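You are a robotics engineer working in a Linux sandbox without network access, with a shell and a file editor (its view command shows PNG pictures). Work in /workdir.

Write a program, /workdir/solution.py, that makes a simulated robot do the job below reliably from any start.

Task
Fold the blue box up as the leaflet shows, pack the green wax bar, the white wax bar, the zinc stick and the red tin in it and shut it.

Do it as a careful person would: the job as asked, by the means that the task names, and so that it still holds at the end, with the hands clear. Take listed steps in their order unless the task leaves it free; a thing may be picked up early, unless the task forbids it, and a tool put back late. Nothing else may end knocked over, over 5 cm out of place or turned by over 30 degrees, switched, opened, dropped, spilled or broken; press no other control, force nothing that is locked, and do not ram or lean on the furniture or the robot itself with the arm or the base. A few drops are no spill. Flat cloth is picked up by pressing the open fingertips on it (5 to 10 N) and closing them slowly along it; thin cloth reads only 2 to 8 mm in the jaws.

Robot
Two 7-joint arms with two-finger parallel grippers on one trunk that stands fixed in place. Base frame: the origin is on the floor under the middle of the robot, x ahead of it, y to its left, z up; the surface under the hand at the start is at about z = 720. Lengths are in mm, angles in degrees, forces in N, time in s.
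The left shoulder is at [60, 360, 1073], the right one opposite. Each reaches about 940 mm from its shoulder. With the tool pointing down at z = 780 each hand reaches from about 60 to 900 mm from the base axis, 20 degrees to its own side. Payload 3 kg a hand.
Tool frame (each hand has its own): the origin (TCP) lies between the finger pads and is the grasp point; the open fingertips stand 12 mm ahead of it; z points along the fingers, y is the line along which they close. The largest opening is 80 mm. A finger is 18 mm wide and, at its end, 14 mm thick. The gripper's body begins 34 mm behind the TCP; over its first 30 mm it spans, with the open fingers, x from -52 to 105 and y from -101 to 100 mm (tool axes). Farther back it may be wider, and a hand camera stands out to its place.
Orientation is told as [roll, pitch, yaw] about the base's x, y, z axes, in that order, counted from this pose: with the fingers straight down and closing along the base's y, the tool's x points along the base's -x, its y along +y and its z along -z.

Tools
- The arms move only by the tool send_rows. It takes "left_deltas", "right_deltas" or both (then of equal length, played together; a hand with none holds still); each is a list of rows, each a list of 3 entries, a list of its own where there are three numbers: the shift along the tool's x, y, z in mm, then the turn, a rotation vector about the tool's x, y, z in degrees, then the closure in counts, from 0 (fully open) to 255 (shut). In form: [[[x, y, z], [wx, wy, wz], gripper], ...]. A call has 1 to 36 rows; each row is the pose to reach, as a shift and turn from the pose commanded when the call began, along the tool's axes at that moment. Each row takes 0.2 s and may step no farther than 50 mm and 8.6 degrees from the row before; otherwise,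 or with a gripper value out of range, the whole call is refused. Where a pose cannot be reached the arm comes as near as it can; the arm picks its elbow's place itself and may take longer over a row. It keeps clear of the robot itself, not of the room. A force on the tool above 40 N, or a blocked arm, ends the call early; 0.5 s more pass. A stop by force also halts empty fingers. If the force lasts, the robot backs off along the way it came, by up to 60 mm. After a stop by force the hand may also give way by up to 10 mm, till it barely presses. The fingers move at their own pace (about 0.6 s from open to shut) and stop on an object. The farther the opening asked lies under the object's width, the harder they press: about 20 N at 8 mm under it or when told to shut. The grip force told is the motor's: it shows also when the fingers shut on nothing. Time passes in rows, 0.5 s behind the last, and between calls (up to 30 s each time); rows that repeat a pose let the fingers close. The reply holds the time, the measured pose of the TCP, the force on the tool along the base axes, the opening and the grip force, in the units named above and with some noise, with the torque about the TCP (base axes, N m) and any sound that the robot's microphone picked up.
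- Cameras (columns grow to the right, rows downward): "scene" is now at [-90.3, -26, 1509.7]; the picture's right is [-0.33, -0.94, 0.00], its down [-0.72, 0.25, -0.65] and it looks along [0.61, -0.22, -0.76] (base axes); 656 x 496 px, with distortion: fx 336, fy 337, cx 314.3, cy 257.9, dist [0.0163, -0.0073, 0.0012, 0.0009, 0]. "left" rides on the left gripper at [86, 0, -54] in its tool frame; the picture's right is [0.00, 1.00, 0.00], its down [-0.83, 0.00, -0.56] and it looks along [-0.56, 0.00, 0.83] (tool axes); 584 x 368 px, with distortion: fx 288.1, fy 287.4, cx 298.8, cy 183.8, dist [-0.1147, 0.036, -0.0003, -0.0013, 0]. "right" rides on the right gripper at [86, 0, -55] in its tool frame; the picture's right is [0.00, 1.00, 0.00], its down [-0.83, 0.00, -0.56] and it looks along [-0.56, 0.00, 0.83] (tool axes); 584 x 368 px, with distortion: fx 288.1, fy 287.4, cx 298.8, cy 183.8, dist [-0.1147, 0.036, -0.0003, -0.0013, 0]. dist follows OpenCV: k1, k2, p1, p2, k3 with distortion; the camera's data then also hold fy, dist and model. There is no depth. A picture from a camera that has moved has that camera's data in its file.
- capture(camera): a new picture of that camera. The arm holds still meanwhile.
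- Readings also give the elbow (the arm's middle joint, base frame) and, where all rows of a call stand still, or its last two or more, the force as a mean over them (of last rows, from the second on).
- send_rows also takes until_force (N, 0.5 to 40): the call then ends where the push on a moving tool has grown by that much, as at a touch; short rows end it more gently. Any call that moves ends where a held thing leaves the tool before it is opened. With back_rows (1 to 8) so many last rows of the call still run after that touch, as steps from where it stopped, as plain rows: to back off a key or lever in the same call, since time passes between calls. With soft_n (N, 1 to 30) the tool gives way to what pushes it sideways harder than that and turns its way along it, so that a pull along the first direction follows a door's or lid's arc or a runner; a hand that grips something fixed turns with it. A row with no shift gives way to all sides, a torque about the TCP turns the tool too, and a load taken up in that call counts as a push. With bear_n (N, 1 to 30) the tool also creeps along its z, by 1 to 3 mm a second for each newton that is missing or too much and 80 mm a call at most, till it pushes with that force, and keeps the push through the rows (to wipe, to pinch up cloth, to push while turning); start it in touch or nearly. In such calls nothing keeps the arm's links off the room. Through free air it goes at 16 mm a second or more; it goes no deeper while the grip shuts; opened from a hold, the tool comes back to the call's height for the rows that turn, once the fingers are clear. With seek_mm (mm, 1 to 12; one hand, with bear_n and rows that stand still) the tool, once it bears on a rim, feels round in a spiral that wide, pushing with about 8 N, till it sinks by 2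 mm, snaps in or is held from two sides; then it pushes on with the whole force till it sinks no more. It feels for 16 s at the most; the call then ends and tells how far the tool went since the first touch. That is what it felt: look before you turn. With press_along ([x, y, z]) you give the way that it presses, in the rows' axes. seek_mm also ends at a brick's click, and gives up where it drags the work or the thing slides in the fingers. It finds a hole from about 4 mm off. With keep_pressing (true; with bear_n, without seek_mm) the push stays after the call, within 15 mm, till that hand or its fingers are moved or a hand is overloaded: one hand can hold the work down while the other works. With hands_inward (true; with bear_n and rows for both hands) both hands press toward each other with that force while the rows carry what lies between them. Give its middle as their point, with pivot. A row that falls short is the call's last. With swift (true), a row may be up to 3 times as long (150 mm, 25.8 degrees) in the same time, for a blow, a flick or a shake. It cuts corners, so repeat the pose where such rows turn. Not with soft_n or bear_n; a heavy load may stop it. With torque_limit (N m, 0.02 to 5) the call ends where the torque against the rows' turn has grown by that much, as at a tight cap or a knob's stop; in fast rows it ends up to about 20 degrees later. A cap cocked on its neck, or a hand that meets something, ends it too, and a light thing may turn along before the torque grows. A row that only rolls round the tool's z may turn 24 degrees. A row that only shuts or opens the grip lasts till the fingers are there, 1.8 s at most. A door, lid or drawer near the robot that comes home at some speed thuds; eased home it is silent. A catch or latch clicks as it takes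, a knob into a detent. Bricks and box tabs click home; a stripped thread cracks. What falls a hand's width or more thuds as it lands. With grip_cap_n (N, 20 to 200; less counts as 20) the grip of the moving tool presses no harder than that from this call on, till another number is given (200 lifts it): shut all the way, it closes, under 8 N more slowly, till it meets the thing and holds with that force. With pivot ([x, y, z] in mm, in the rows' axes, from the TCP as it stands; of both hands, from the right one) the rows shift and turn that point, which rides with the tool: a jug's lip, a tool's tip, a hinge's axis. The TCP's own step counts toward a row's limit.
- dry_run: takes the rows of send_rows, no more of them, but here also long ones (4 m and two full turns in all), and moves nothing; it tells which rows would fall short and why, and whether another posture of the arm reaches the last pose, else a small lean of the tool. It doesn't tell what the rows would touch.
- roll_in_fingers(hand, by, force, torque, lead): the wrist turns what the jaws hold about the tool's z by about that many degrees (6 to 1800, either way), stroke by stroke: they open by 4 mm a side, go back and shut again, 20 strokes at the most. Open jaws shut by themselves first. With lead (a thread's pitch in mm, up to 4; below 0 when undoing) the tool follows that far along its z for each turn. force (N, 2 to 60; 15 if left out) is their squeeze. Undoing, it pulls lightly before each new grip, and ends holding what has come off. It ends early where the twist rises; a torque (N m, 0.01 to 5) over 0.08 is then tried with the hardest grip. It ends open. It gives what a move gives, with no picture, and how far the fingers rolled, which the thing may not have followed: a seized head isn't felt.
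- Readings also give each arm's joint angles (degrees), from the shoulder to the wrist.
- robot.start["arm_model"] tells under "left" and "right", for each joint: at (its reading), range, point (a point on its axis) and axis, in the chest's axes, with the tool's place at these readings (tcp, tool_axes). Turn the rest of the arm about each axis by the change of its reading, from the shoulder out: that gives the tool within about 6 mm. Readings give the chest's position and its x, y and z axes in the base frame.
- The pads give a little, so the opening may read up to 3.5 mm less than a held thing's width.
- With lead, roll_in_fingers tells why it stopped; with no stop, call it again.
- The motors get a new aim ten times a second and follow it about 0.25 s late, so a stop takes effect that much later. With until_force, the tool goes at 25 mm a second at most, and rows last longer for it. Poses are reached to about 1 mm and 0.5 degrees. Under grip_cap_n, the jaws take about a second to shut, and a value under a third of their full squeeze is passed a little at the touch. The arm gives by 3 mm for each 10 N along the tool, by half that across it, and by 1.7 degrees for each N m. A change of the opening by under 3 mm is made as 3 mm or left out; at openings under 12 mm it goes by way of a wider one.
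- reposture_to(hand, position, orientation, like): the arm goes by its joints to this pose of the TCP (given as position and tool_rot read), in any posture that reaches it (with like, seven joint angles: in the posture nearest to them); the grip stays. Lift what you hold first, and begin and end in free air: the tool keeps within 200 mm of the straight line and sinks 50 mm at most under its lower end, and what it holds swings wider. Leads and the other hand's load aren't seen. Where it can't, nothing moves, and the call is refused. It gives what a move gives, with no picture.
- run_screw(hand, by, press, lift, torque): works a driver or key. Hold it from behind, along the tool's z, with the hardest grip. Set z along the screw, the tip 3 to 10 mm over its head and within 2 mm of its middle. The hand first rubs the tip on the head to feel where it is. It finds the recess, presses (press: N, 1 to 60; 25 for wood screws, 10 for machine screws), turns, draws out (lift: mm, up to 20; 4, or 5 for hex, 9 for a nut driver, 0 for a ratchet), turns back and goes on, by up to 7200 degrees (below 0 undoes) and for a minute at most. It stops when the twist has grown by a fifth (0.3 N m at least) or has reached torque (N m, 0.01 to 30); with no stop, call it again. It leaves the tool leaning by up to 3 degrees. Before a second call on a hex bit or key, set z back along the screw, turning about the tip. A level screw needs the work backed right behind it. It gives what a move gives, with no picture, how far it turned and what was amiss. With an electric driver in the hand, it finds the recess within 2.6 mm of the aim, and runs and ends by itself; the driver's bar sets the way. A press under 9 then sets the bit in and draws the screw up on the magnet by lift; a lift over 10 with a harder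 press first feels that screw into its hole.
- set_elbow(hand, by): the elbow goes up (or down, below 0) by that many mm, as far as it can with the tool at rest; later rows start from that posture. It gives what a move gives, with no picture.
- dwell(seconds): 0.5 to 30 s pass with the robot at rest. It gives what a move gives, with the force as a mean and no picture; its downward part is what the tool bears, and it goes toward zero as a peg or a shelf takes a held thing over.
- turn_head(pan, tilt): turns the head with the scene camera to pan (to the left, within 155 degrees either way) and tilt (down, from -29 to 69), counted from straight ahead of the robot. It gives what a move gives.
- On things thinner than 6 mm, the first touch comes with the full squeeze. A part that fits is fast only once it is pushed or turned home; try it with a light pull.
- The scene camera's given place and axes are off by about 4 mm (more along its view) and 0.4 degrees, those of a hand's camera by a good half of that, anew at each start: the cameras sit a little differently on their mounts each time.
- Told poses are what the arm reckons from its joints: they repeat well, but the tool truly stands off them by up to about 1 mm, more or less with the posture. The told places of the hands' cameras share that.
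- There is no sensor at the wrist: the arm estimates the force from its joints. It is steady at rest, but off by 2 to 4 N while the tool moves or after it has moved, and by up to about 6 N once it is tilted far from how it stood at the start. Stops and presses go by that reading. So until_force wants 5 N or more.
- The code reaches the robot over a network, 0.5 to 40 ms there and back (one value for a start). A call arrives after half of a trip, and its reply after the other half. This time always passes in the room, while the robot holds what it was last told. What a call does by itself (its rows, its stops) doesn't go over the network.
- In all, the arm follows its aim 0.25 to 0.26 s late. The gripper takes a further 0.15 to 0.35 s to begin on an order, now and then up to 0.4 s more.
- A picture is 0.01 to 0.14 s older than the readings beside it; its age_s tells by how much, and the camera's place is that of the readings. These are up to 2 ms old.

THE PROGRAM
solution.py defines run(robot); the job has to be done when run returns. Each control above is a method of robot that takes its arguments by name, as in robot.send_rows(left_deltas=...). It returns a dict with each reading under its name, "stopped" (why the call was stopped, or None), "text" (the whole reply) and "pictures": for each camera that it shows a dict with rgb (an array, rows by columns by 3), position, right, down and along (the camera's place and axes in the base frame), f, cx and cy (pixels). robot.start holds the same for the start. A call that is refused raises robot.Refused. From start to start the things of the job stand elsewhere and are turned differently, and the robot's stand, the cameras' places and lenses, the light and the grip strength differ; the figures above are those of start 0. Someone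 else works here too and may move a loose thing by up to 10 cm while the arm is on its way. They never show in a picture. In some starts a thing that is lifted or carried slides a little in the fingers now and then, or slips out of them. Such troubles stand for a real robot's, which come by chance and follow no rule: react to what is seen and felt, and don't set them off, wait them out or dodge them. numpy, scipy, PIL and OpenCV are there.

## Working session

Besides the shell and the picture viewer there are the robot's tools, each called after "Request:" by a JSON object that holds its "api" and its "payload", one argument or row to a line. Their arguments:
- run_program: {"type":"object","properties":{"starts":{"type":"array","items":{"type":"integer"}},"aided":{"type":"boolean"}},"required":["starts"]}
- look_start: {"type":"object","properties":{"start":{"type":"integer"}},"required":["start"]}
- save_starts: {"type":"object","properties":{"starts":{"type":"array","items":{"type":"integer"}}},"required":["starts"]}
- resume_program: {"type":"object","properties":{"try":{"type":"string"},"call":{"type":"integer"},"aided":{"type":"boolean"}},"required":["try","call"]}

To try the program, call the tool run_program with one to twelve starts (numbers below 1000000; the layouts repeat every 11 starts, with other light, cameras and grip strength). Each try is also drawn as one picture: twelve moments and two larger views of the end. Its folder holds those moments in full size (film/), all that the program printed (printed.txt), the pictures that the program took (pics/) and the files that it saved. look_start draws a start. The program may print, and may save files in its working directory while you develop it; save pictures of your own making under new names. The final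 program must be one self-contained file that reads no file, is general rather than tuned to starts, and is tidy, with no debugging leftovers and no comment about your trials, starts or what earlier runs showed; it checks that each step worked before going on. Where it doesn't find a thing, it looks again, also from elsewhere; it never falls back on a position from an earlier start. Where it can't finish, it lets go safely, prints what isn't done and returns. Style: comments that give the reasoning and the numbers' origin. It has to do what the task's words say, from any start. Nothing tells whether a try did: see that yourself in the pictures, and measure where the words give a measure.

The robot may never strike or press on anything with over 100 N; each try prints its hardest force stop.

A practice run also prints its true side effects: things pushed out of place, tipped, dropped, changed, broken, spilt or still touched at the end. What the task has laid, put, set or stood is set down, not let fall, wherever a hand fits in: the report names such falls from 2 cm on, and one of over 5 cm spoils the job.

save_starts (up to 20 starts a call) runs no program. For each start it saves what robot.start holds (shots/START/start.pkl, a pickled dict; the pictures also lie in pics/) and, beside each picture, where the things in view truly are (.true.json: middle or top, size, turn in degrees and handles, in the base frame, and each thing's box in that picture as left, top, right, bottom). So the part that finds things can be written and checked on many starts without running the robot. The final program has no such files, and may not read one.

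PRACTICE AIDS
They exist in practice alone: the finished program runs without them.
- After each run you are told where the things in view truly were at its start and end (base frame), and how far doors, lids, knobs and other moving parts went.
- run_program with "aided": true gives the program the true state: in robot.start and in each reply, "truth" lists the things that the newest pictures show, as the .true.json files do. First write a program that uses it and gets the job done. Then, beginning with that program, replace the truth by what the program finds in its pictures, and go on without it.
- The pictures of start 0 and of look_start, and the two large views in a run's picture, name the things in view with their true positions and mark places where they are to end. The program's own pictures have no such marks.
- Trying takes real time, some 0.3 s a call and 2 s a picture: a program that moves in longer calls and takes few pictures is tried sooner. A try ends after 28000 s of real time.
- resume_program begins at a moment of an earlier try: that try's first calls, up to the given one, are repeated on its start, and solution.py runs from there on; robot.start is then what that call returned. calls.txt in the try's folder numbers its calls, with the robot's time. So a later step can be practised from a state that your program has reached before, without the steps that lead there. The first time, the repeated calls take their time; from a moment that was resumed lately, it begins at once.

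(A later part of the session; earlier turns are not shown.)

```bash
cd /workdir && wc -l src/* && cat src/6_job*
```

```text
   82 src/1_head.py
  155 src/2_arm.py
  350 src/3_vision.py
  191 src/4_plan.py
  313 src/5_fold.py
  631 src/6_job.py
 1722 total
# ---------------------------------------------------------------- the job

EYE = 340.0  # from this height the hand camera sees the whole blank, at about 1 mm a pixel


class Job:
    def __init__(self, robot):
        self.robot, self.link = robot, Link(robot)
        self.left, self.right = self.link.left, self.link.right
        self.box, self.table, self.stations, self.picture = Box(), None, None, None
        self.bias = np.zeros(3)  # the right hand camera's offset on its mount, in the tool frame
        self.things = [Thing("green wax bar", (75, 48, 24), "green"),
                       Thing("white wax bar", (75, 48, 24), "white"),
                       Thing("zinc stick", (70, 27, 26), "yellow"),
                       Thing("red tin", (48, 48, 22), "red")]
        self.packed = []

    def until(self, aim, done, act, tries=4):
        """Act until a look shows that the aim is reached."""
        for tried in range(tries + 1):
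            try:
                if done():
                    return
                if tried < tries:
                    log("==", aim, "t%.0f" % self.link.reply["time"])  # DEV
                    act()
            except Mishap as mishap:
                print(f"Getting {aim}: {mishap}")
                log("MISHAP", str(mishap)[:70], "|", where(mishap))  # DEV
                self.let_go()
        raise GiveUp(f"could not get {aim}")

    def let_go(self):
        """Unload, open and lift whichever hand is down."""
        for hand in (self.right, self.left):
            for _ in range(3):
                p, R = hand.pose()
                jaw = hand.read("gripper_width")
                if p[2] > TABLE + 165:
                    break
                with suppress(Mishap):
                    hand.move(p + 2 * Z, R, step=4)
                    hand.set_jaw(min(80, jaw + 12) if jaw > 1.5 else 0, grip_cap_n=200)
                    hand.rise(170)
        if self.left.p[1] < 300:
            self.left_aside()

    def left_aside(self):
        """The left hand waits higher than the leaflet stands, out of the camera's view."""
        if self.left.p[1] > 700 and self.right.p[1] > -120:  # the wrists would meet
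            self.right.fly(np.array([500, -300, 0.0]), upright(-X), height=290)
        if norm(self.left.p[:2] - [410, 330]) > 5:
            self.left.fly(np.array([410, 330, 0.0]), upright(-X), height=320)

    def left_away(self):
        """The left hand leaves the whole table to the right one."""
        if self.left.p[1] < 700:
            self.left_aside()
            self.left.fly(np.array([200, 720, 0.0]), upright(rot(Z, 40) @ -X), height=320)

    # ------------------------------------------------------------ looking

    def overview(self, turn=0):
        """The head camera's picture with both arms out of its way."""
        self.left_away()
        aside = rot(Z, turn - 72)
        self.right.fly([*SHOULDER["right"], 0] + aside @ [440, 0, 0],
                       upright(aside @ rot(Z, 32) @ -X), height=290)
        reply = self.robot.capture(camera="scene")
        keep(reply, "scene", "scene", self)  # DEV
        return reply["pictures"]["scene"]

    def photograph(self, point, camera_side):
        """The right hand's picture from straight over that point, the fingers tipped aside."""
        R = leaning(camera_side, -22)
        p = [*point[:2], TABLE + EYE] + 22 * camera_side - R @ CAMERA
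        ray = p[:2] - SHOULDER["right"]
        p[:2] = SHOULDER["right"] + ray * np.clip(norm(ray), 370, 700) / norm(ray)  # within reach
        self.right.fly(p, R, 80)
        reply = self.robot.capture(camera="right")
        keep(reply, "right", "hand", self)  # DEV
        self.picture = Picture(reply["pictures"]["right"], R @ self.bias)
        for k in (-1, 1):  # the pale fingers could pass for the white bar
            self.picture.paint_over(p + [[x, k * y, z] for x in (-11, 11) for y, z in (
                (38, 6), (57, 6), (74, -34), (38, -34))] @ R.T)
        return self.picture

    def easier(self, point, camera_side):
        """That side or its opposite, whichever twists the right wrist less."""
        return min(camera_side, -camera_side,
                   key=lambda side: abs(self.right.twist(point, upright(side))))

    def look(self, *bent):
        """Measure the box from above. If it is not where it was, search for it."""
        box = self.box
        y = 170 if "lid flap" in bent else 50  # from afar, a half raised flap would look flat
        for attempt in range(4):
            known, middle = dict(box.state), box.at(0, y)
            picture = self.photograph(middle, self.easier(middle, box.axes[:, 0]))
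            found = box.fit(picture, bent)
            report(self, picture)  # DEV
            if found and norm(box.at(0, y) - middle) < 30:
                return
            if not found:
                box.state = known
                box.search(Picture(self.overview()) if attempt == 2 else picture, 45)
        raise GiveUp("the box does not look as it should")

    def views(self):
        """Pictures of the whole table: the head camera's, then the hand camera's along an arc."""
        for turn in (0, -35):
            yield Picture(self.overview(turn))
        for swing in (-35, -5, 25, 50):
            place = [*SHOULDER["right"], TABLE] + rot(Z, swing) @ [580, 0, 0]
            if lookup(self.table.room, [place])[0] > 60:
                yield self.photograph(place, rot(Z, swing) @ -Y)

    def look_for(self, thing, trail=()):
        """Measure a thing from straight above: where it was, along its trail, or anywhere."""
        table, free = self.table, self.table.room > 10
        for place in (thing.place, *trail, None):
            if place is None:
                if not any(thing.spot(view, table, free) for view in self.views()):
                    break
                place = thing.place
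            for _ in range(2):
                side = rot(Z, bearing(place[:2] - SHOULDER["right"])) @ -Y
                picture = self.photograph(place, side)
                if not thing.spot(picture, table, free & (norm(GRID - place) < 150)):
                    break
                thing.measure(picture, table)
                report_thing(thing)  # DEV
                if norm(thing.place - place) < 35:
                    return
                place = thing.place
        raise GiveUp(f"the {thing.name} is nowhere to be seen")

    def survey(self):
        """Find everything with the head camera, and learn how the hand camera sits."""
        box = self.box
        for turn in (0, 25, -35):
            data = self.overview(turn)
            scene = Picture(data)
            hidden = hidden_by_arms(scene, self.link)
            box.search(scene, 180)
            box.refine(scene, ["x", "y", "yaw"], (2, 2, 1, 1))
            with suppress(Mishap):
                table = self.table = Table(scene, hidden, box)
                found = [thing.spot(scene, table, table.room > 0) for thing in self.things]
                if all(found) and box.agreement(scene) > 0.55:
                    break
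        if self.table is None:
            raise GiveUp("the table does not show")
        from_head = box.at(0, 50)
        self.until("the blank measured by the hand camera", self.calibrate, self.look)
        error = box.at(0, 50) - from_head
        if norm(error) < 20:  # the head camera's own offset, which shifts the maps alike
            self.table = Table(Picture(data, error), hidden, box)
        for thing in self.things:
            if thing.place is None:
                self.look_for(thing)
        self.table.set_apart(self.things)
        self.stations = self.table.choose_stations()
        log("station", np.unique(list(self.stations.values()), axis=0).tolist(), "bias", self.bias, "head error", error)  # DEV

    def calibrate(self):
        """Seen with the hand turned half round, the blank shifts by twice the camera's offset.

        Its known size tells the camera's height.
        """
        box, seen = self.box, []
        middle = box.at(0, 50)
        side = -self.easier(middle, box.axes[:, 0])
        twist = self.right.twist(middle, upright(side))
        side = rot(Z, np.clip(twist, -140, 140) - twist) @ side
        for camera_side in (side, -side):
            picture = self.photograph(middle, camera_side)
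            box.refine(picture, ["x", "y", "z", "yaw"], (6, 5, 4, 3, 2, 1, 1, 1))
            seen.append(box.at(0, 50))
            agreement, box.state["z"] = box.agreement(picture), 0.0
            if agreement < 0.7:
                return False
        true = np.array([*np.mean(seen, axis=0)[:2], TABLE])
        if norm(true - seen[1]) > 18:
            return False
        self.bias = self.right.R.T @ (true - seen[1])
        box.state["x"] += true[0] - seen[1][0]
        box.state["y"] += true[1] - seen[1][1]
        return True

    # ------------------------------------------------------------ moving things

    def around(self, thing):
        """Points on the card's edges and on the tops of the other things."""
        edges = [np.linspace(outline, np.roll(outline, 1, 0), 24).reshape(-1, 3)
                 for outline, _ in self.box.sheets()]
        tops = [other.place + other.rim(other.yaw, grow) + other.size[2] * Z
                for other in self.things if other is not thing for grow in (0, -10)]
        return np.vstack(edges + tops)

    def choose_grip(self, thing, last, spans, shifts):
        """Tool axes, shift along the thing, width gripped, the jaws' play and the fingers' room.

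        The jaws span its width (1) or its length (0). The fingers keep clear of what
        lies near, and the wrist stays near the twist that it is to have at the last.
        """
        ray, solid = thing.place[:2] - SHOULDER["right"], self.around(thing)
        solid, grips = KDTree(solid[solid[:, 2] > TABLE + 9, :2]), {}
        turns = range(0, 360, 15 if thing.round else 180)
        for span, shift, turn, play in product(spans, shifts, turns, (22, 14, 10, 8)):
            width = thing.size[span]
            if width + play > 80 or abs(shift) > thing.size[1 - span] / 2 - 10:
                continue
            R = upright(rot(Z, thing.yaw + 90 * (1 - span) + turn) @ X)
            middle = thing.place + shift * R[:, 0]
            fingers = middle + np.outer([-1, 1], R[:, 1]) * (width + play + FINGER) / 2
            room = solid.query(fingers[:, :2])[0].min() - FINGER / 2
            twist = self.right.twist(middle, R)
            across_reach = abs(R[:2, 1] @ ray) / norm(ray) * short_of(760, norm(ray))
            cost = (50 * short_of(room, 10) - 10 * play + 4 * abs(shift)
                    + abs(twist - last) + 50 * short_of(145, abs(twist)) + 20 * across_reach
                    + 4 * short_of(lookup(self.table.room, [middle + R @ CAMERA])[0], 0))
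            grips[cost] = R, shift, width, play, room
        return grips[min(grips)]

    def carry(self, thing, goal, camera_side=None, by_ends=False):
        """Take a thing that was just measured, and set its foot down at the goal.

        It travels just high enough to pass the box's walls. If it stands on edge or
        allows no proper grip, it is taken in any way and only laid flat in the open.
        """
        hand, box = self.right, self.box
        last = -45 if camera_side is None else hand.twist(goal, upright(camera_side))
        R, shift, width, play, room = self.choose_grip(thing, last, [0 if by_ends else 1], [0])
        awkward = thing.standing or thing.misses > 1 or room < 0
        if awkward:
            goal, camera_side = self.table.choose_opening(thing.place, self.around(thing)), None
            R, shift, width, play, _ = self.choose_grip(thing, -45, [0, 1], range(-24, 25, 8))
        x, y, _ = box.axes.T @ (thing.place - box.at(0, 0))
        start = thing.place + CARD * Z * (abs(x) < 130 and -155 < y < 266)
        ray, first = start[:2] - SHOULDER["right"], hand.twist(start, R)
        # Taken by its ends, the stick is set so close to the back wall that the hand has to
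        # lean away from the lid.
        lean = -15 if by_ends else 0
        if camera_side is None:
            last = np.clip(first, -100, 100)
            # Beyond its upright reach the hand leans toward its shoulder.
            lean = 25 * ramp(norm(ray), 750, 810) * -np.sign(R[:2, 0] @ ray)
        grip, R = shift * R[:, 0], leaning(R[:, 0], lean)
        # The fingertips stay 11 mm over the thing's foot, and the gripper's body over its top.
        grip += max(16, thing.size[2] - 32) * Z - 7 * R[:, 2]
        log("carry", thing.name, "awkward" * int(awkward), thing.size, shift, width, play, goal)  # DEV
        hand.fly(start + grip, R, width + play, height=170)
        held = self.take(thing, start + grip, None if awkward else width)

        others = [other for other in self.things if other is not thing and other not in self.packed]
        way = self.table.choose_way(thing.place, np.array([*goal[:2], TABLE]), others)
        x, y, _ = ((way - box.at(0, 0)) @ box.axes).T
        past_lid = box["back wall"] > 10 and ((abs(x) < 210) & (y > 60)).any()
        height = 165 if past_lid else 49 if box["left side"] + box["right side"] > 20 else 36
        height += hand.p[2] - start[2] - grip[2]
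        swing = last + bearing(goal[:2] - SHOULDER["right"]) - first - bearing(ray)
        turns = [rot(Z, k * swing) for k in np.linspace(0, 1, len(way))]
        poses = [(p + turn @ grip + height * Z, turn @ R) for p, turn in zip(way, turns)]
        try:
            hand.move(*poses[0], step=12, holding=True)
            hand.path(poses[1:], step=25, turn=6, hold=1, holding=True)
            if hand.read("gripper_width") < held - 4:
                raise Mishap(f"the {thing.name} slipped out of the fingers")
            # A touch well above the goal means that something lies under it.
            short = hand.lower_to(goal + turns[-1] @ grip)
            log("set", thing.name, "short %.1f" % short, hand.read("gripper_width"))  # DEV
            if short > 12 and not awkward:
                hand.path(poses[::-1], step=25, turn=6, holding=True)
                raise Mishap(f"there is no room for the {thing.name} where it should go")
        except Mishap:
            thing.upset, thing.misses = True, 1
            if hand.read("gripper_width") > held - 4:
                hand.lower_to(np.array([*hand.p[:2], TABLE + grip[2]]))
            raise
        finally:
            thing.place = np.array([*hand.point(-R.T @ grip)[:2], TABLE])
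            thing.trail = way[::-4]
        thing.yaw += swing
        hand.move(None, None, min(80, held + 6 + 20 * awkward), hold=3)
        hand.move(hand.p + 30 * Z, step=10)
        if thing.standing:
            self.topple(thing)
        hand.rise(170)

    def take(self, thing, p, width):
        """Go down to p and grip; with no width given, grip whatever depth the fingers reach."""
        hand = self.right
        try:
            hand.move(p + (60 if thing.upset else 30) * Z)
            if hand.lower_to(p) > 4:
                if width:
                    raise Mishap(f"the fingers met something beside the {thing.name}")
                hand.move(hand.pose()[0] + 3 * Z)
            hand.move(None, None, width - 10 if width else 5, hold=6, grip_cap_n=20)
            held = hand.read("gripper_width")
            log("grip", held, hand.read("gripper_force"))  # DEV
            if held < 16 or width and abs(held + 1.5 - width) > 4:  # the pads give 1.5
                raise Mishap(f"the jaws did not get the {thing.name}")
        except Mishap:
            thing.upset, thing.misses = True, thing.misses + 1
            raise
        thing.misses = 0
        return held

    def topple(self, thing):
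        """Tip a standing thing over, away from the table's edge."""
        hand, (along, across, _) = self.right, rot(Z, thing.yaw).T
        ahead = max(across, -across,
                    key=lambda ahead: lookup(self.table.edge, [thing.place + 60 * ahead])[0])
        _, thickness, height = thing.size
        p = thing.place + (40 - thickness / 2) * ahead + (0.72 * height + TIP) * Z
        hand.fly(p - 8 * ahead, upright(self.easier(p, along)), 80, height=130)
        hand.lower_to(p - 8 * ahead)
        # The pad rises as it pushes, so that the thing tips and does not slide.
        hand.path([(p,), (p + 14 * ahead + 9 * Z,), (p + 38 * ahead + 12 * Z,)], step=3)

    def clear_way(self, name):
        """Plan the box's route to that panel's station, and set aside what is in the way."""
        route = self.table.choose_route(self.box_pose(), self.stations[name])
        coming = dict(list(self.stations.items())[list(WORK).index(name):])
        loose = [thing for thing in self.things if thing not in self.packed]
        for thing in loose:
            def parking():
                others = [other for other in loose if other is not thing]
                return self.table.choose_parking(thing, others, route, coming)

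            def parked():
                self.left_away()
                self.look_for(thing, thing.trail)
                return parking() is None and not thing.standing

            if parking() is not None:
                self.until(f"the {thing.name} out of the way", parked,
                           lambda: self.carry(thing, parking()), tries=8)
        return route

    def box_pose(self):
        return np.array([self.box["x"], self.box["y"], self.box["yaw"]])

    def tow(self, name):
        """Slide the box toward a station, by a side wall or, while it is flat, by its slots."""
        hand, box = self.right, self.box
        route = self.clear_way(name)
        walls = [x * HALF_X for side, x in SIDES.items() if box[f"{side} side"] > 70]
        flat, middle, ey = not walls, box.at(0, 0), box.axes[:, 1]
        spot = box.at(0, -62, CARD) if flat else box.at(walls[0], 0, 44)  # above what is packed
        swings = route[:, 2] - box["yaw"]
        swings += flat * np.clip(swings, -3, 3)  # the fingers' play in the slots
        frames = [(np.array([x, y, TABLE]), rot(Z, swing))
                  for (x, y, _), swing in zip(route, swings)]

        def stretch(side):
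            """How far the wrist can follow the route, and how easily."""
            twists = np.abs([hand.twist(origin + turn @ (spot - middle), upright(turn @ side))
                             for origin, turn in frames])
            return np.cumprod(twists < 135).sum(), -twists.max()

        side = max(ey, -ey, key=stretch)
        frames = frames[:stretch(side)[0]]
        if flat:
            # Trailing fingertips slide, and leading ones dig in; but the wrist needs room.
            origin, turn = frames[-1]
            forward = (origin + turn @ (spot - middle) - spot) @ ey < -2 * abs(swings[-1])
            lean = -22 if forward and norm(box.at(0, -145)[:2] - SHOULDER["right"]) > 370 else 22
            hand.hold_down(spot, side, lean * side @ ey, 76, 11, height=170)
        else:
            hand.fly(spot, upright(side), 30, height=170)
            hand.move(spot + 25 * Z)
            hand.lower_to(spot)
            hand.move(None, None, 0, hold=5, grip_cap_n=20)
        way = [(origin + turn @ (hand.p - middle), turn @ hand.R) for origin, turn in frames]
        try:
            hand.path(way, step=12, turn=4, hold=1, until_force=26)
        finally:
            reached = np.argmin([norm(p - hand.pose()[0]) for p, _ in way])
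            box.state.update(zip(("x", "y", "yaw"), route[reached]))
        note(hand, "towed")  # DEV
        hand.set_jaw(max(hand.jaw, 30))
        hand.rise(130)

    def ready_for(self, name):
        """Whether the box lies nearly as well for the work on that panel as at its station."""
        pose, station = self.box_pose(), self.stations[name]
        return (norm((pose - station)[:2]) < 20 and abs(wrap(pose[2] - station[2])) < 7
                and self.table.lack(pose, name) < self.table.lack(station, name) + 12)

    def settle(self, name):
        """Make sure, from the newest look, that the box is ready and nothing lies near it."""
        def tow_and_look():
            try:
                self.tow(name)
            except Mishap:
                self.let_go()
            self.look()

        x, y, _ = np.moveaxis((GRID - self.box.at(0, 0)) @ self.box.axes, -1, 0)
        near = (abs(x) < 200) & (abs(y - 60) < 280) & (self.table.room > 25)
        picture = self.picture
        for thing in self.things:
            seen = Thing(thing.name, thing.flat, thing.colour)
            if (thing not in self.packed and seen.spot(picture, self.table, near)
                    and norm(seen.place - thing.place) > 25):
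                self.left_away()
                self.look_for(thing, [seen.place])
                self.clear_way(name)
        self.until("the box to where both arms reach it", lambda: self.ready_for(name),
                   tow_and_look, tries=10)

    # ------------------------------------------------------------ the leaflet's steps

    def fold(self, name, along, final, enough, hold):
        """Bend a panel to the final angle, until it rests at no less than enough.

        The right hand works that far along its crease; the left one pins the blank at y = hold.
        """
        box, starts = self.box, 2
        ears = [ear for ear in EARS if PANELS[ear].parent == name]

        def camera_side():
            if PANELS[name].out[0]:
                return box.axes[:, 1]  # away from the left hand
            return self.easier(box.at(*PANELS[name].hinge), box.axes[:, 0])

        def done():
            self.left_aside()
            self.look(name, *ears)
            return box[name] >= enough

        def act():
            nonlocal starts
            self.settle(name)
            if starts and box[name] < 65:
                # From above, a started panel looks much like a flat one, so the grip has to tell.
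                held = start_fold(self.right, box, name, along, camera_side())
                starts = 0 if held else starts - 1
                return
            starts = 2
            self.left_aside()
            waiting = box.at(0, 200), upright(camera_side()), 0, 130
            self.right.fly(*waiting)
            lean = 15 if hold < -50 else 5
            self.left.hold_down(box.at(0, hold, CARD), -box.axes[:, 1], lean, 80, 29)
            push_over(self.right, box, name, along, camera_side(), final)
            self.right.fly(*waiting)

        self.until(f"the {name} folded up", done, act, tries=12)

    def raise_sides(self):
        self.clear_way("left side")
        for side in SIDES:
            self.fold(f"{side} side", 45 * Y, 152, 85, -100)

    def fold_ears(self, end):
        box, names = self.box, [f"{side} {end} ear" for side in SIDES]

        def done():
            self.left_aside()
            self.look(*names)
            return min(box[name] for name in names) >= 78

        def act():
            due = [name for name in WORK if name in names and box[name] < 78]
            self.settle(due[0])
            self.left_aside()
            if end == "front":
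                self.right.hold_down(box.at(0, 135, CARD), box.axes[:, 1], 15, 80, 22)
            else:
                self.hold_front_wall()
            for name in filter(self.ready_for, due):
                fold_ear(self.left if end == "front" else self.right, box, name.split()[0], end)

        self.until(f"the {end} ears folded in", done, act, tries=5)

    def hold_front_wall(self, lean=36):
        """The left hand pins the tray by its doubled front wall, leaning out of the other's way.

        The fingertips hold on the wall's outer edge, but would slide off its inner one.
        """
        box, ey = self.box, self.box.axes[:, 1]
        self.right.fly(box.at(0, 170), upright(box.axes[:, 0]), height=200)
        top = box.at(0, -HALF_Y - WALL * cos(box["front wall"]), WALL + CARD)
        self.left.hold_down(top + 1.5 * ey, -ey, lean, 80)
        note(self.left, "wall top")  # DEV

    def lock_front_wall(self):
        box, pressed = self.box, False

        def standing():
            return box["front wall"] > 80 and box["inner wall"] > 80

        def done():
            self.left_aside()
            self.look("front wall")
            return standing() and pressed

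        def act():
            nonlocal pressed
            pressed = False
            self.settle("front wall")
            self.left_aside()
            if standing():  # a push on the wall's top clicks the tabs home
                self.hold_front_wall(lean=0)
                pressed = True
            elif box["inner wall"] < 15:
                # The wall top is too narrow to stay flat, so the bend centres on its middle.
                self.right.fly(box.at(0, 200), upright(box.axes[:, 1]), height=130)
                start_fold(self.left, box, "inner wall", 0 * X, box.axes[:, 0], 5)
            else:
                roll_front_wall(self.left, self.right, box)

        self.until("the front wall rolled over and locked", done, act, tries=8)

    def fold_lid(self):
        """Wings and flap are creased against the table, before the back wall lifts them off it."""
        box = self.box
        self.fold("right lid wing", 52 * Y, 158, 89, 0)
        self.fold("left lid wing", 55 * Y, 158, 89, -20)  # the right forearm comes nearer here
        self.fold("lid flap", 0 * X, 102, 50, 0)
        self.clear_way("back wall")

        def done():
            self.left_aside()
            self.look("back wall")
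            return box["back wall"] > 27

        def act():
            self.settle("back wall")
            self.left_aside()
            self.hold_front_wall()
            raise_back_wall(self.right, box)

        self.until("the back wall raised", done, act)

    def pack(self):
        """The bars lie along the sides, the stick along the back, the tin between the bars."""
        box = self.box
        green, white, stick, tin = self.things
        self.left_away()

        def put(thing, x, y, camera_side, by_ends=False):
            def done():
                self.look()
                self.look_for(thing, thing.trail)
                askew = wrap(2 * (thing.yaw - box["yaw"] - 90 * (not by_ends))) / 2
                off = min(norm(thing.place - box.at(spread * x, y)) for spread in (1, 1.1, 1.2))
                return (off < 6 and (thing.round or abs(askew) < 7)
                        and not thing.standing and not thing.misses)

            def act():
                self.carry(thing, box.at(x, y, CARD), box.axes @ camera_side, by_ends)

            self.until(f"the {thing.name} packed", done, act, tries=10)
            self.packed.append(thing)

        def parted():
            self.look()
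            for bar in (green, white):
                self.look_for(bar)
            return (white.place - green.place) @ box.axes[:, 0] > 103

        def part_bars():
            hand, gap = self.right, (green.place + white.place) / 2 + 27 * Z
            hand.fly(gap, upright(box.axes[:, 1]), 0, height=170)
            hand.move(gap + 25 * Z)
            if hand.lower_to(gap) > 4:
                raise Mishap("the fingers did not get between the wax bars")
            # Long steps of the jaws would fling the bars into the way of the lid's wings.
            for jaw in (12, 16, 20, 24, 28, 32):
                hand.move(box.at(0, -11, 27), None, jaw, hold=1)
            hand.set_jaw(20)
            hand.rise(170)

        # The fingers need room beside the bars, so these are pushed apart afterwards.
        put(green, -42, -11, Y)
        put(white, 42, -11, Y)
        self.until("the wax bars pushed apart", parted, part_bars)
        lane = ((green.place + white.place) / 2 - box.at(0, 0)) @ box.axes[:, 0]
        put(stick, 0, 46, Y, by_ends=True)
        put(tin, lane, -11, X)

    def shut(self):
        box = self.box

        def done():
            self.left_aside()
            self.look("back wall")
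            # Shut is 180; the pale band along the lid's edge makes it read up to 7 less.
            return box["back wall"] + box["lid"] > 169

        def act():
            self.settle("back wall")
            self.left_aside()
            shut_lid(self.right, self.left, box)

        self.until("the lid shut", done, act)

    def steps(self):
        return [("find the box and the things", self.survey),
                ("raise the sides", self.raise_sides),
                ("fold the front ears in", lambda: self.fold_ears("front")),
                ("roll the front wall over", self.lock_front_wall),
                ("fold the back ears in", lambda: self.fold_ears("back")),
                ("fold the wings, the flap and the back wall", self.fold_lid),
                ("pack the four things", self.pack),
                ("shut the lid", self.shut)]


def run(robot):
    robot = spy(robot)  # DEV
    job = Job(robot)
    steps = job.steps()
    steps = resume(job, steps)  # DEV
    try:
        while steps:
            checkpoint(job, steps)  # DEV
            steps[0][1]()
            steps.pop(0)
        print("The box is folded, packed and shut.")
    except (GiveUp, Mishap, robot.Refused) as trouble:
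        print(f"Stopped: {trouble}. Not done: " + "; ".join(name for name, _ in steps) + ".")
        log(traceback.format_exc())  # DEV
    try:
        job.let_go()
    except (Mishap, robot.Refused) as trouble:
        print(f"The hands could not be moved clear: {trouble}")
```

```bash
cd /workdir && cat src/3_vision.py src/4_plan.py
```

```text
# ---------------------------------------------------------------- pictures

class Picture:
    """A camera picture with its colours scaled so that the grey table reads 1, 1, 1."""

    def __init__(self, data, bias=0.0):
        self.data = data
        self.eye = np.array(data["position"], float) + bias
        self.axes = np.array([data["right"], data["down"], data["along"]], float)
        rgb = np.asarray(data["rgb"], np.float32) + 4
        grey = (rgb.min(2) > 0.72 * rgb.max(2)) & (rgb.mean(2) > 85) & (rgb.mean(2) < 225)
        self.rgb = rgb / (np.median(rgb[grey], axis=0) if grey.any() else 150)
        red, green, blue = self.shares()
        # The card's blue share tops its red share by 0.3; teal cloth has as much green as blue.
        self.blue = ramp(blue - red, 0.05, 0.21) * ramp(blue - green, 0.02, 0.05)

    def shares(self):
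        return np.moveaxis(self.rgb / self.rgb.sum(2, keepdims=True), 2, 0)

    def project(self, points):
        d = (points - self.eye) @ self.axes.T
        x, y = np.moveaxis(np.clip(d[..., :2] / np.maximum(d[..., 2:], 1), -2, 2), -1, 0)
        k1, k2, p1, p2, k3 = self.data["dist"]
        r2 = x * x + y * y
        k = 1 + r2 * (k1 + r2 * (k2 + r2 * k3))
        u = x * k + 2 * p1 * x * y + p2 * (r2 + 2 * x * x)
        v = y * k + p1 * (r2 + 2 * y * y) + 2 * p2 * x * y
        return np.stack([self.data["f"] * u + self.data["cx"],
                         self.data["fy"] * v + self.data["cy"]], axis=-1)

    def paint_over(self, points):
        """Black out what those points enclose."""
        cv2.fillConvexPoly(self.rgb, cv2.convexHull(np.int32(self.project(points))), (0.1,) * 3)

    def sample(self, image, points):
        """The image's values where those points show, and 0 outside the picture."""
        u, v = np.moveaxis(self.project(points), -1, 0)
        return map_coordinates(image.astype(np.float32, copy=False), [v, u], order=1)


def ramp(value, low, high):
    return np.clip((value - low) / (high - low), 0, 1)


def local_range(image, size):
    return cv2.morphologyEx(image, cv2.MORPH_GRADIENT, np.ones((size, size)))


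# Maps of the table top cover all that lies in front of the robot.
CELL, CORNER = 3.0, np.array([150.0, -1150.0])
GRID = np.stack(np.meshgrid(np.arange(CORNER[0], 1650, CELL), np.arange(CORNER[1], 750, CELL),
                            [TABLE], indexing="ij"), axis=-1)[:, :, 0]


def stamp(polygons, shape, corner):
    """A map that is 1 inside those convex polygons."""
    image = np.zeros(shape, np.float32)
    for polygon in polygons:
        cells = (polygon[:, :2] - corner)[:, ::-1] / CELL
        cv2.fillConvexPoly(image, np.round(16 * cells).astype(np.int32), 1, shift=4)
    return image


def best_match(evidence, template_at, yaws, region=1):
    """The score, x, y and yaw at which a turned template suits a map best."""
    found = []
    for yaw in yaws:
        score = cv2.filter2D(evidence, -1, template_at(yaw), borderType=cv2.BORDER_CONSTANT)
        score *= region
        cell = np.unravel_index(score.argmax(), score.shape)
        found.append((score[cell], *GRID[cell][:2], float(yaw)))
    return max(found)


# ---------------------------------------------------------------- the box

CARD = 3.0  # the creases lie at half of this thickness
HALF_X, HALF_Y, WALL, LID = 91.5, 69.0, 39.0, 128.0


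class Panel:
    """A panel of the flat blank: its outline runs along its crease and out from it."""

    def __init__(self, parent, hinge, out, outline, along=X):
        self.parent, self.hinge, self.out = parent, np.array([*hinge, CARD / 2]), out
        self.width = max(w for _, w in outline)
        self.outline = np.array([self.hinge + s * along + w * out for s, w in outline])


def even(*half):
    return [*half, *((-s, w) for s, w in reversed(half))]


# The blank as measured in pictures of it lying flat.
SIDES = {"left": -1, "right": 1}
PANELS = {
    "floor": Panel(None, (0, -HALF_Y), Y, even((HALF_X, 0), (HALF_X, 2 * HALF_Y))),
    "front wall": Panel("floor", (0, -HALF_Y), -Y, even((92.5, 0), (92.5, WALL))),
    "wall top": Panel("front wall", (0, -108), -Y, even((89, 0), (89, 7))),
    "inner wall": Panel("wall top", (0, -115), -Y, even((89, 0), (86.5, 37))),
    "back wall": Panel("floor", (0, HALF_Y), Y, even((92.5, 0), (92.5, WALL))),
    "lid": Panel("back wall", (0, 108), Y, even((87, 0), (87, LID))),
    "lid flap": Panel("lid", (0, 236), Y, even((82, 0), (70, 30))),
}
for _side, _x in SIDES.items():
    PANELS[f"{_side} side"] = Panel("floor", (_x * HALF_X, 0), _x * X,
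                                    even((66.5, 0), (66.5, WALL)), Y)
    PANELS[f"{_side} tab"] = Panel("inner wall", (_x * 50, -152), -Y, even((18, 0), (18, 3)))
    PANELS[f"{_side} lid wing"] = Panel("lid", (_x * 87, 108), _x * X, [
        (5, 0), (9, 10), (18, 19), (41, 31), (110, 31), (121, 0)], Y)
    for _end, _y, _w in (("front", -1, 50), ("back", 1, 46)):
        PANELS[f"{_side} {_end} ear"] = Panel(f"{_side} side", (_x * HALF_X, _y * 66.5), _y * Y, [
            (3.5, 0), (3.5, _w), (25, _w), (37.5, _w - 15), (37.5, 0)], _x * X)

# Creases that bend together, with the shapes they pass through from flat to finished.
SHAPES = {
    "front wall": (("front wall", "wall top", "inner wall"),
                   [(0, 0, 0), (0, 1, 8), (0, 3, 19), (12, 8, 28), (28, 18, 38), (42, 35, 45),
                    (54, 52, 55), (68, 62, 62), (89, 85, 96)]),
    "back wall": (("back wall", "lid"),
                  [*((k, 0) for k in range(0, 54, 3)), *((54, k) for k in range(0, 57, 3)),
                   *((k, k + 3) for k in range(54, 90, 2))]),
}
EARS = [name for name in PANELS if name.endswith("ear")]


class Box:
    """What is known of the box: x, y, z, yaw and the angle of each crease."""

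    def __init__(self):
        self.state = dict.fromkeys(["x", "y", "z", "yaw", *PANELS], 0.0)

    def __getitem__(self, name):
        return self.state[name]

    @property
    def axes(self):
        return rot(Z, self["yaw"])

    def at(self, x, y, z=0.0):
        """A point of the box frame in the base frame."""
        return [self["x"], self["y"], TABLE + self["z"]] + self.axes @ [x, y, z]

    def sheets(self):
        """Each panel's outline and normal in the base frame."""
        frames = {None: (self.axes, self.at(0, 0))}
        for name, panel in PANELS.items():
            R, origin = frames[panel.parent]
            bend = rot([panel.out[1], -panel.out[0], 0], self[name])
            R, origin = frames[name] = R @ bend, origin + R @ (panel.hinge - bend @ panel.hinge)
            yield origin + panel.outline @ R.T, R[:, 2]

    def render(self, picture):
        """Where the picture should be blue: on the card's faces, but not on its cut edges."""
        fine, (rows, columns), layers = 3, picture.blue.shape, []
        for name, (outline, normal) in zip(PANELS, self.sheets()):
            half = normal * CARD / 2 * np.sign(normal @ (picture.eye - outline[0]))
            pixels = picture.project(np.vstack([outline + half, outline - half]))
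            pixels = np.round(16 * ((pixels + 0.5) * fine - 0.5)).astype(np.int32)
            level = round((outline[:, 2].mean() - TABLE - self["z"]) / 18)
            rim = 255 if name in ("front wall", "wall top", "back wall", "lid") else 0  # creases
            layers += [(level, rim, cv2.convexHull(pixels)), (level, 255, pixels[:len(outline)])]
        image = np.zeros((rows * fine, columns * fine), np.uint8)
        for _, shade, pixels in sorted(layers, key=lambda layer: layer[:2]):
            cv2.fillConvexPoly(image, pixels, shade, shift=4)
        return cv2.resize(image, (columns, rows), interpolation=cv2.INTER_AREA) / np.float32(255)

    def render_with(self, picture, name, value):
        kept, self.state[name] = self[name], value
        image = self.render(picture)
        self.state[name] = kept
        return image

    def search(self, picture, spread):
        """Find the box anywhere in the picture, turned by up to that much from its last yaw."""
        plan = [outline - self.at(0, 0) for outline, _ in self.sheets()]

        def template(turn):
            return stamp([p @ rot(Z, turn).T for p in plan], (191, 191), -95 * CELL)

        evidence = picture.sample(1.6 * picture.blue - 0.6, GRID + CARD * Z)
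        _, x, y, turn = best_match(evidence, template, np.arange(-spread, spread + 1, 5))
        self.state.update(x=x, y=y, yaw=self["yaw"] + turn)

    def scan(self, picture, name):
        """Try a crease in every shape it can rest in; tell which pixels that can change."""
        angles = np.arange(-6.0, 112, 2)
        if name in EARS:  # they are straight until their side is bent far in, which splays them
            angles = np.arange(-44.0, 112, 2) if self[PANELS[name].parent] > 70 else np.zeros(1)
        names, shapes = SHAPES.get(name, ([name], angles[:, None]))
        images = []
        for shape in shapes:
            self.state.update(zip(names, shape))
            images.append(self.render(picture))
        best = np.argmin([np.square(image - picture.blue).sum() for image in images])
        self.state.update(zip(names, shapes[best]))
        return cv2.dilate(np.ptp(images, axis=0), np.ones((15, 15))) > 0.5

    def refine(self, picture, names, blurs, trusted=True):
        """Gauss-Newton on the blurred edges; those that a hand hides show no edge to pull at."""
        for blur in blurs:
            def soft(image):
                return cv2.GaussianBlur(image, (0, 0), blur)

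            seen, drawn = soft(picture.blue), soft(self.render(picture))
            near = (seen > 0.04) & (seen < 0.96) & trusted
            miss = (seen - drawn)[near]
            weight = np.clip(1 - (miss / 0.8) ** 2, 0, 1)
            slope = np.array([
                soft(self.render_with(picture, name, self[name] + 0.7)
                     - self.render_with(picture, name, self[name] - 0.7))[near] / 1.4
                for name in names]) * weight
            damping = 0.02 * np.eye(len(names))
            for name, change in zip(names, np.linalg.solve(slope @ slope.T + damping,
                                                           slope @ (miss * weight))):
                self.state[name] += np.clip(change, -3 * blur, 3 * blur)

    def fit(self, picture, bent):
        """Fit pose and angles, and tell whether that came off; bent creases may be anywhere."""
        unsure = np.any([self.scan(picture, name) for name in bent], axis=0)
        self.refine(picture, ["x", "y", "yaw"], (8, 8, 6, 4, 3, 2, 2), ~unsure)
        for name in bent:
            self.scan(picture, name)
        # Panels that stand inside the outline show too little to be followed all the time.
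        loose = [name for name in PANELS if name in bent or abs(self[name]) > 10
                 and not name.endswith(("ear", "top", "inner wall"))]
        self.refine(picture, ["x", "y", "yaw", *loose], (2, 1.5, 1, 1))
        return self.agreement(picture) > 0.62  # the shut lid's print hides a quarter

    def agreement(self, picture):
        """The share of the expected edges that show within 2 pixels."""
        drawn = local_range(np.uint8(self.render(picture) > 0.5), 2)
        seen = local_range(np.uint8(picture.blue > 0.5), 5)
        return (drawn & seen).sum() / max(drawn.sum(), 200)


# ---------------------------------------------------------------- the four things

class Thing:
    """A thing to pack: its size, its colour, and where and how it was seen to lie."""

    def __init__(self, name, size, colour):
        self.name, self.flat, self.colour = name, np.array(size, float), colour
        self.size = self.flat  # length, width and height as it lies now
        self.radius = size[0] / 2 if self.round else norm(self.size[:2]) / 2
        self.place, self.yaw = None, 0.0
        self.trail = ()  # where it was carried last, in case it fell on the way
        self.upset = False  # after a mishap, any of its faces may be up
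        self.misses = 0  # grips that failed or slipped since it was last set down

    @property
    def round(self):
        return self.size[0] == self.size[1]

    @property
    def standing(self):
        return self.size[2] > self.flat[2] + 5

    def rim(self, yaw, grow=0.0):
        """Points around the top, counted from its middle and pushed out by that much."""
        angles = np.arange(0, 360, 4)
        rays = np.stack([cos(angles), sin(angles), 0 * angles], axis=1)
        if not self.round:
            rays /= abs(rays).max(axis=1, keepdims=True)
        return rays * (self.size / 2 + grow) @ rot(Z, yaw).T

    def own_colour(self, picture):
        red, green, blue = picture.shares()
        if self.colour == "green":
            return ramp(green - np.maximum(red, blue), 0.015, 0.05)
        if self.colour == "yellow":  # the wooden floor is redder
            return ramp(green - blue, 0.07, 0.15) * ramp(abs(red - green - 0.07), 0.1, 0.06)
        if self.colour == "red":  # the wooden floor is yellower
            return ramp(red - green, 0.1, 0.22) * ramp(green - blue, 0.1, 0.07)
        # White is what is lighter than the table within 100 mm of it.
        light = picture.rgb.min(2)
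        window = 2 * min(int(100 * picture.data["f"] / (picture.eye[2] - TABLE)), 100) + 1
        grey = np.float32((light > 0.8 * picture.rgb.max(2)) & (abs(light - 1.05) < 0.35))
        wide = (2 * window,) * 2  # where colour hides the table, the grey farther out stands in
        ground = np.where(grey, light, cv2.blur(light * grey, wide) / cv2.blur(grey + 1e-3, wide))
        ground = cv2.medianBlur(np.uint8(np.clip(100 * ground, 85, 255)), window)
        return ramp(100 * light / ground, 1.08, 1.25) * ramp(green - blue, 0.05, 0.03)

    def spot(self, picture, table, region, size=None):
        """Look for it in that region of the table; tell whether it is there."""
        def template(yaw):
            # Twice the weight on the surround keeps a corner of something larger from scoring.
            top, gap, outer = (stamp([self.rim(yaw, grow)], (51, 51), -25 * CELL)
                               for grow in (0, 9, 18))
            return top / top.sum() - 2 * (outer - gap) / (outer - gap).sum()

        self.size = self.flat if size is None else size
        level = GRID + (self.size[2] - 10) * Z
        # Each top has print near its middle, which a bright patch of table has not.
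        light = picture.sample(cv2.blur(picture.rgb.mean(2), (2, 2)), level)
        marked = (local_range(light, 9) > 0.15) | self.upset
        evidence = picture.sample(self.own_colour(picture), level) * (table.edge > 0)
        score, x, y, yaw = best_match(evidence, template, [0] if self.round else range(0, 180, 15),
                                      region & (table.edge > 0) & marked)
        self.score = score  # DEV
        # Print covers up to two thirds of a top. From close by, the tin's label shows as white.
        close = picture.eye[2] < TABLE + 500
        least = 0.17 if not close else 0.32 if self.colour == "white" else 0.24
        if score > least:
            self.place, self.yaw = np.array([x, y, TABLE]), yaw
        return score > least

    def measure(self, picture, table):
        """Fit the outline of the top's coloured part in a picture from close above.

        A carton's printed face has a wavy navy band along one edge, which hardly shows
        against the box. It is a little greener, and that helps to tell which edge it
        lies along. The other faces are plain.
        """
        red, green, blue = picture.shares()
        top = ramp(red - blue, 0.03, 0.2) if self.colour == "red" else self.own_colour(picture)
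        navy = picture.blue * ramp(green - 0.6 * red - 0.4 * blue, 0, 0.025)
        band = np.linspace([-0.45, -0.4, 0], [0.45, -0.4, 0], 60) * self.flat

        def mean(image, points, pose):
            middle = np.array([*pose[:2], TABLE + self.size[2]])
            return picture.sample(image, middle + points @ rot(Z, pose[2]).T).mean(axis=-1)

        def fitted(turn, banded):
            pose = np.array([*self.place[:2], self.yaw + turn])
            for spread in (8, 3):
                grows = spread * np.array([-1, -0.6, -0.2, 0.2, 0.6, 1])
                rims = np.array([self.rim(0, grow) for grow in grows])
                if banded:
                    wave = self.size[1] * (0.04 * cos(500 * rims[..., 0] / self.size[0]) - 0.27)
                    rims[..., 1] = np.maximum(rims[..., 1], wave - grows[:, None])
                found = minimize(lambda pose: np.sign(grows) @ mean(top, rims, pose), pose,
                                 method="Nelder-Mead", options={
                                     "initial_simplex": pose + spread / 2 * np.eye(4, 3),
                                     "xatol": 0.1, "fatol": 1})
                pose = found.x
            # A small face also fits the end of a larger one, so it has to fit better.
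            misfit = found.fun + 0.01 * self.size[2] - 0.5 * banded * mean(navy, band, pose)
            return misfit, pose, self.size

        fits = [fitted(turn, not self.round) for turn in (0, 180)]
        if self.upset:
            near = norm(GRID - self.place) < 40
            fits += [fitted(0, False) for axes in ([0, 1, 2], [0, 2, 1], [1, 2, 0])
                     if self.spot(picture, table, near, self.flat[axes])]
        self.fits = " ".join("%.2f" % -fit[0] for fit in fits)  # DEV
        _, (x, y, self.yaw), self.size = min(fits, key=lambda fit: fit[0])
        self.place = np.array([x, y, TABLE])


# ---------------------------------------------------------------- room on the table

def hidden_by_arms(picture, link):
    """The cells that the arms may hide, each link taken as 120 mm in radius."""
    rays = GRID - picture.eye
    rays /= norm(rays)[..., None]
    hidden = np.zeros(GRID.shape[:2], bool)
    for hand in (link.left, link.right):
        shoulder, elbow, tool = [*SHOULDER[hand.name], 1073], hand.read("elbow"), hand.pose()[0]
        for point in (*np.linspace(shoulder, elbow, 5), *np.linspace(elbow, tool + 300 * Z, 6),
                      *np.linspace(tool + 300 * Z, tool, 5)):
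            sight = point - picture.eye
            hidden |= rays @ sight > np.sqrt(max(0, sight @ sight - 120 ** 2))
    return hidden


def depth_in(region):
    """A map of how far each cell lies inside that region; negative outside."""
    return CELL * (distance_transform_edt(region) - distance_transform_edt(~region))


def cores(region, radius):
    """The parts of a region that a disc of that radius fits in."""
    return depth_in(depth_in(region) > radius) > -radius


def lookup(chart, points):
    cells = (np.asarray(points)[..., :2] - CORNER) / CELL
    return map_coordinates(chart, np.moveaxis(cells, -1, 0), order=1, mode="nearest")


def placed(points, poses):
    """Box-frame points (x, y) as they lie for each box pose (x, y, yaw)."""
    x, y, yaw = np.moveaxis(np.asarray(poses, float)[..., None], -2, 0)
    u, v = np.transpose(points)
    return np.stack([x + u * cos(yaw) - v * sin(yaw), y + u * sin(yaw) + v * cos(yaw)], axis=-1)


def lattice(*ranges):
    axes = np.meshgrid(*(np.arange(low, high + 1.0, step) for low, high, step in ranges))
    return np.stack(axes, axis=-1).reshape(-1, len(ranges))


def short_of(value, wanted):
    return np.maximum(0, wanted - value)


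BLANK = np.vstack([lattice((-130, 130, 20), (-116, 220, 24)),
                   lattice((-85, 85, 17), (-155, 266, 21))])

# The panels in the order of work, with points that the hand needs 45 mm of room around.
# At a station the lid points to the robot's right, so the box's left is its far side, where
# the gripper's body reaches toward the leaflet, and its right is near the shoulder.
WORK = {"left side": [(-217, 45)], "right side": [(153, 45)],
        "right front ear": [(0, -90)], "left front ear": [(-145, -90), (-95, -180)],
        "front wall": [(-20, -230)], "left back ear": [(-145, 90)], "right back ear": [(120, 95)],
        "right lid wing": [(140, 163)], "left lid wing": [(-205, 163)],
        "lid flap": [(0, 340)], "back wall": [(110, 140)]}


class Table:
    """Maps of the distance to the table's edge and to all that must stay untouched."""

    def __init__(self, picture, hidden, box):
        rgb = cv2.GaussianBlur(picture.rgb, (0, 0), 1)
        light = np.log(rgb.mean(2))
        grey = (picture.sample(rgb.min(2) / rgb.max(2), GRID) > 0.86) & ~hidden
        step = picture.sample(local_range(light, 3), GRID)
        light = picture.sample(light, GRID)
        # Bare table is grey and evenly lit, and it comes in large patches.
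        patches = label(cores(grey & (abs(light) < 0.5) & (step < 0.045), 9))[0]
        sizes = np.bincount(patches.ravel(), minlength=2)[1:]
        bare = np.isin(patches, 1 + np.flatnonzero(sizes > 0.12 * sizes.max()))
        if bare.sum() * CELL ** 2 < 400 ** 2:
            raise Mishap("the table does not show")
        # It goes on into the shadows at the foot of things.
        gap, nearest = distance_transform_edt(~bare, return_indices=True)
        bare |= grey & (gap * CELL < 30) & (light < light[tuple(nearest)] + 0.03)
        floor = (picture.sample(rgb[..., 0] / rgb[..., 2], GRID) > 1.4) & ~hidden
        self.edge = self.rectangle(GRID[bare][::7], GRID[floor][::7])
        on_blank = depth_in(stamp([p for p, _ in box.sheets()], bare.shape, CORNER) > 0) > -12
        self.clutter = (self.edge > 15) & ~bare & ~hidden & ~on_blank
        # For now only what is far larger than the things; the 25 gives it back its corners.
        self.room = depth_in(~cores(self.clutter, 70)) - 25
        self.clutter &= (patches == 0) | (self.room < 0)

    @staticmethod
    def rectangle(inner, outer):
        """The depth in the rectangle about the inner points that takes in fewest outer ones."""
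        def depth(points, yaw):
            axes = rot(Z, yaw)[:, :2]
            low, high = np.percentile(inner @ axes, [0.1, 99.9], axis=0)
            return np.minimum(points @ axes - low, high - points @ axes).min(-1)

        yaw = min(np.arange(-45, 45, 0.5), key=lambda yaw: (depth(outer, yaw) > -15).sum())
        return depth(GRID, yaw)

    def set_apart(self, things):
        """Once the things are found, all other clutter counts as an obstacle."""
        for thing in things:
            self.clutter &= (norm(GRID - thing.place) > thing.radius + 30) | (self.room < -35)
        self.room = depth_in(~cores(self.clutter, 18))

    def lack(self, poses, name):
        """By how many mm box poses (x, y, yaw) fall short for the work on that panel.

        Upright, a hand reaches some 780 mm from its shoulder. Nearer than 335 mm its
        elbow is at the limit, and the arm swings about to get there.
        """
        far = placed([(-110, -105), (-66, -49), (0, 0)], poses) - SHOULDER["left"]
        near = placed([*WORK[name], (0, 100), (0, 200)], poses) - SHOULDER["right"]
        return norm(np.stack([
            short_of(755, norm(far).max(-1)), short_of(norm(near).min(-1), 350),
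            short_of(lookup(self.room, placed(WORK[name], poses)).min(-1), 45),
            short_of(lookup(self.room, placed(BLANK[BLANK[:, 0] < -120], poses)).min(-1), 25),
            short_of(lookup(self.edge, placed([(92, -110), (92, 236)], poses)).min(-1), 25)], -1))

    def choose_stations(self):
        """The box pose for each panel: one for all, unless the leaflet leaves too little room."""
        poses = lattice((380, 660, 5), (-290, -130, 10), (176, 194, 3))
        lacks = {name: self.lack(poses, name) for name in WORK}
        awkward = (0.3 * norm(poses - [540, -205, 191])
                   + 2 * sum(np.minimum(lack, 20) for lack in lacks.values()))
        stations, chosen = {}, None
        for name, lack in lacks.items():
            if chosen is None or lack[chosen] > lack.min() + 8:
                chosen = (2 * lack ** 2 + awkward).argmin()
            stations[name] = poses[chosen]
        return stations

    def choose_route(self, start, station):
        """Box poses from start to station, by way of the halfway pose that keeps clearest."""
        end = np.array([*station[:2], start[2] + wrap(station[2] - start[2])])
        halfway = (start + end) / 2 + lattice((-80, 80, 20), (-160, 80, 20), (-40, 40, 20))
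        routes = np.concatenate([np.linspace(start, halfway, 10),
                                 np.linspace(halfway, end, 10)[1:]]).swapaxes(0, 1)
        room = lookup(self.room, placed(BLANK, routes)).min(2)
        edge = lookup(self.edge, placed([(0, -20), (0, 150)], routes)).min(2)
        # No more is asked on the way than its two ends have.
        cost = sum(short_of(gap, np.linspace(*np.minimum(gap[0, [0, -1]], wanted), 19)) ** 2
                   for gap, wanted in ((room, 35), (edge, 70))).sum(1)
        return routes[(cost + (np.diff(routes, axis=1) ** 2).sum((1, 2)) / 100).argmin()]

    def choose_parking(self, thing, others, route, stations):
        """A place for that thing, clear of the others, the route and the stations to come.

        By the last station it should lie before the box's front, so that it can be
        carried in low, not over the lid. None means that it lies well where it is.
        """
        spots = np.vstack([thing.place, GRID[::3, ::3][self.edge[::3, ::3] > 20]])
        last = stations["back wall"]
        x, y, _ = ((spots - [*last[:2], TABLE]) @ rot(Z, last[2])).T
        hands = np.vstack([BLANK, lattice((-160, 160, 20), (-125, 295, 20))])
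        used = [*placed(BLANK, route), *placed(hands, list(stations.values()))]
        if "front wall" in stations:  # the fingers need a lane to roll it up
            used.append(placed(lattice((-15, 15, 15), (-270, -150, 20)), stations["front wall"]))
        lacks = [short_of(KDTree(np.vstack(used)).query(spots[:, :2])[0], thing.radius + 25),
                 3 * short_of(lookup(self.edge, spots), thing.size[0] / 2 + 22),
                 short_of(lookup(self.room, spots), 90),
                 short_of(735, norm(spots[:, :2] - SHOULDER["right"])),
                 *(short_of(norm(spots - other.place), other.radius + 62) for other in others),
                 (y > -60) * (18 if len(stations) > 1 else 35)]
        lack = norm(np.transpose(lacks))
        if lack[0] < lack.min() + 12:
            return None
        awkward = 0.1 * np.hypot(x, y) + 0.7 * short_of(lookup(self.room, spots), 150)
        return spots[(lack ** 2 + awkward).argmin()]

    def choose_opening(self, place, solid):
        """A spot near that place where a thing can lie or topple clear of those solid points."""
        spots = GRID[::3, ::3][self.edge[::3, ::3] > 20]
        reach = norm(spots[:, :2] - SHOULDER["right"])
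        tall = solid[solid[:, 2] > TABLE + 55]  # as high as the gripper's body
        lacks = [short_of(KDTree(solid[:, :2]).query(spots[:, :2])[0], 80),
                 3 * short_of(KDTree(tall[:, :2]).query(spots[:, :2])[0], 180),
                 3 * short_of(lookup(self.edge, spots), 80),
                 short_of(lookup(self.room, spots), 130),
                 short_of(reach, 400), short_of(700, reach)]
        return spots[(np.square(lacks).sum(0) + norm(spots - place)).argmin()]

    def choose_way(self, start, end, others):
        """Points to carry a thing along: over bare table, where a slip would do least harm."""
        halfway = (start + end) / 2 + lattice((-150, 150, 25), (-50, 50, 50), (0, 0, 1))
        ways = np.concatenate([np.linspace(start, halfway, 7),
                               np.linspace(halfway, end, 7)[1:]]).swapaxes(0, 1)
        lacks = [short_of(lookup(self.room, ways), 75), 2 * short_of(lookup(self.edge, ways), 35),
                 *(short_of(norm(ways - other.place), other.radius + 35) / 2 for other in others)]
        cost = np.square(lacks).sum((0, 2))
        return ways[(cost + 20 * norm(np.diff(ways, axis=1)).sum(1)).argmin()]
```

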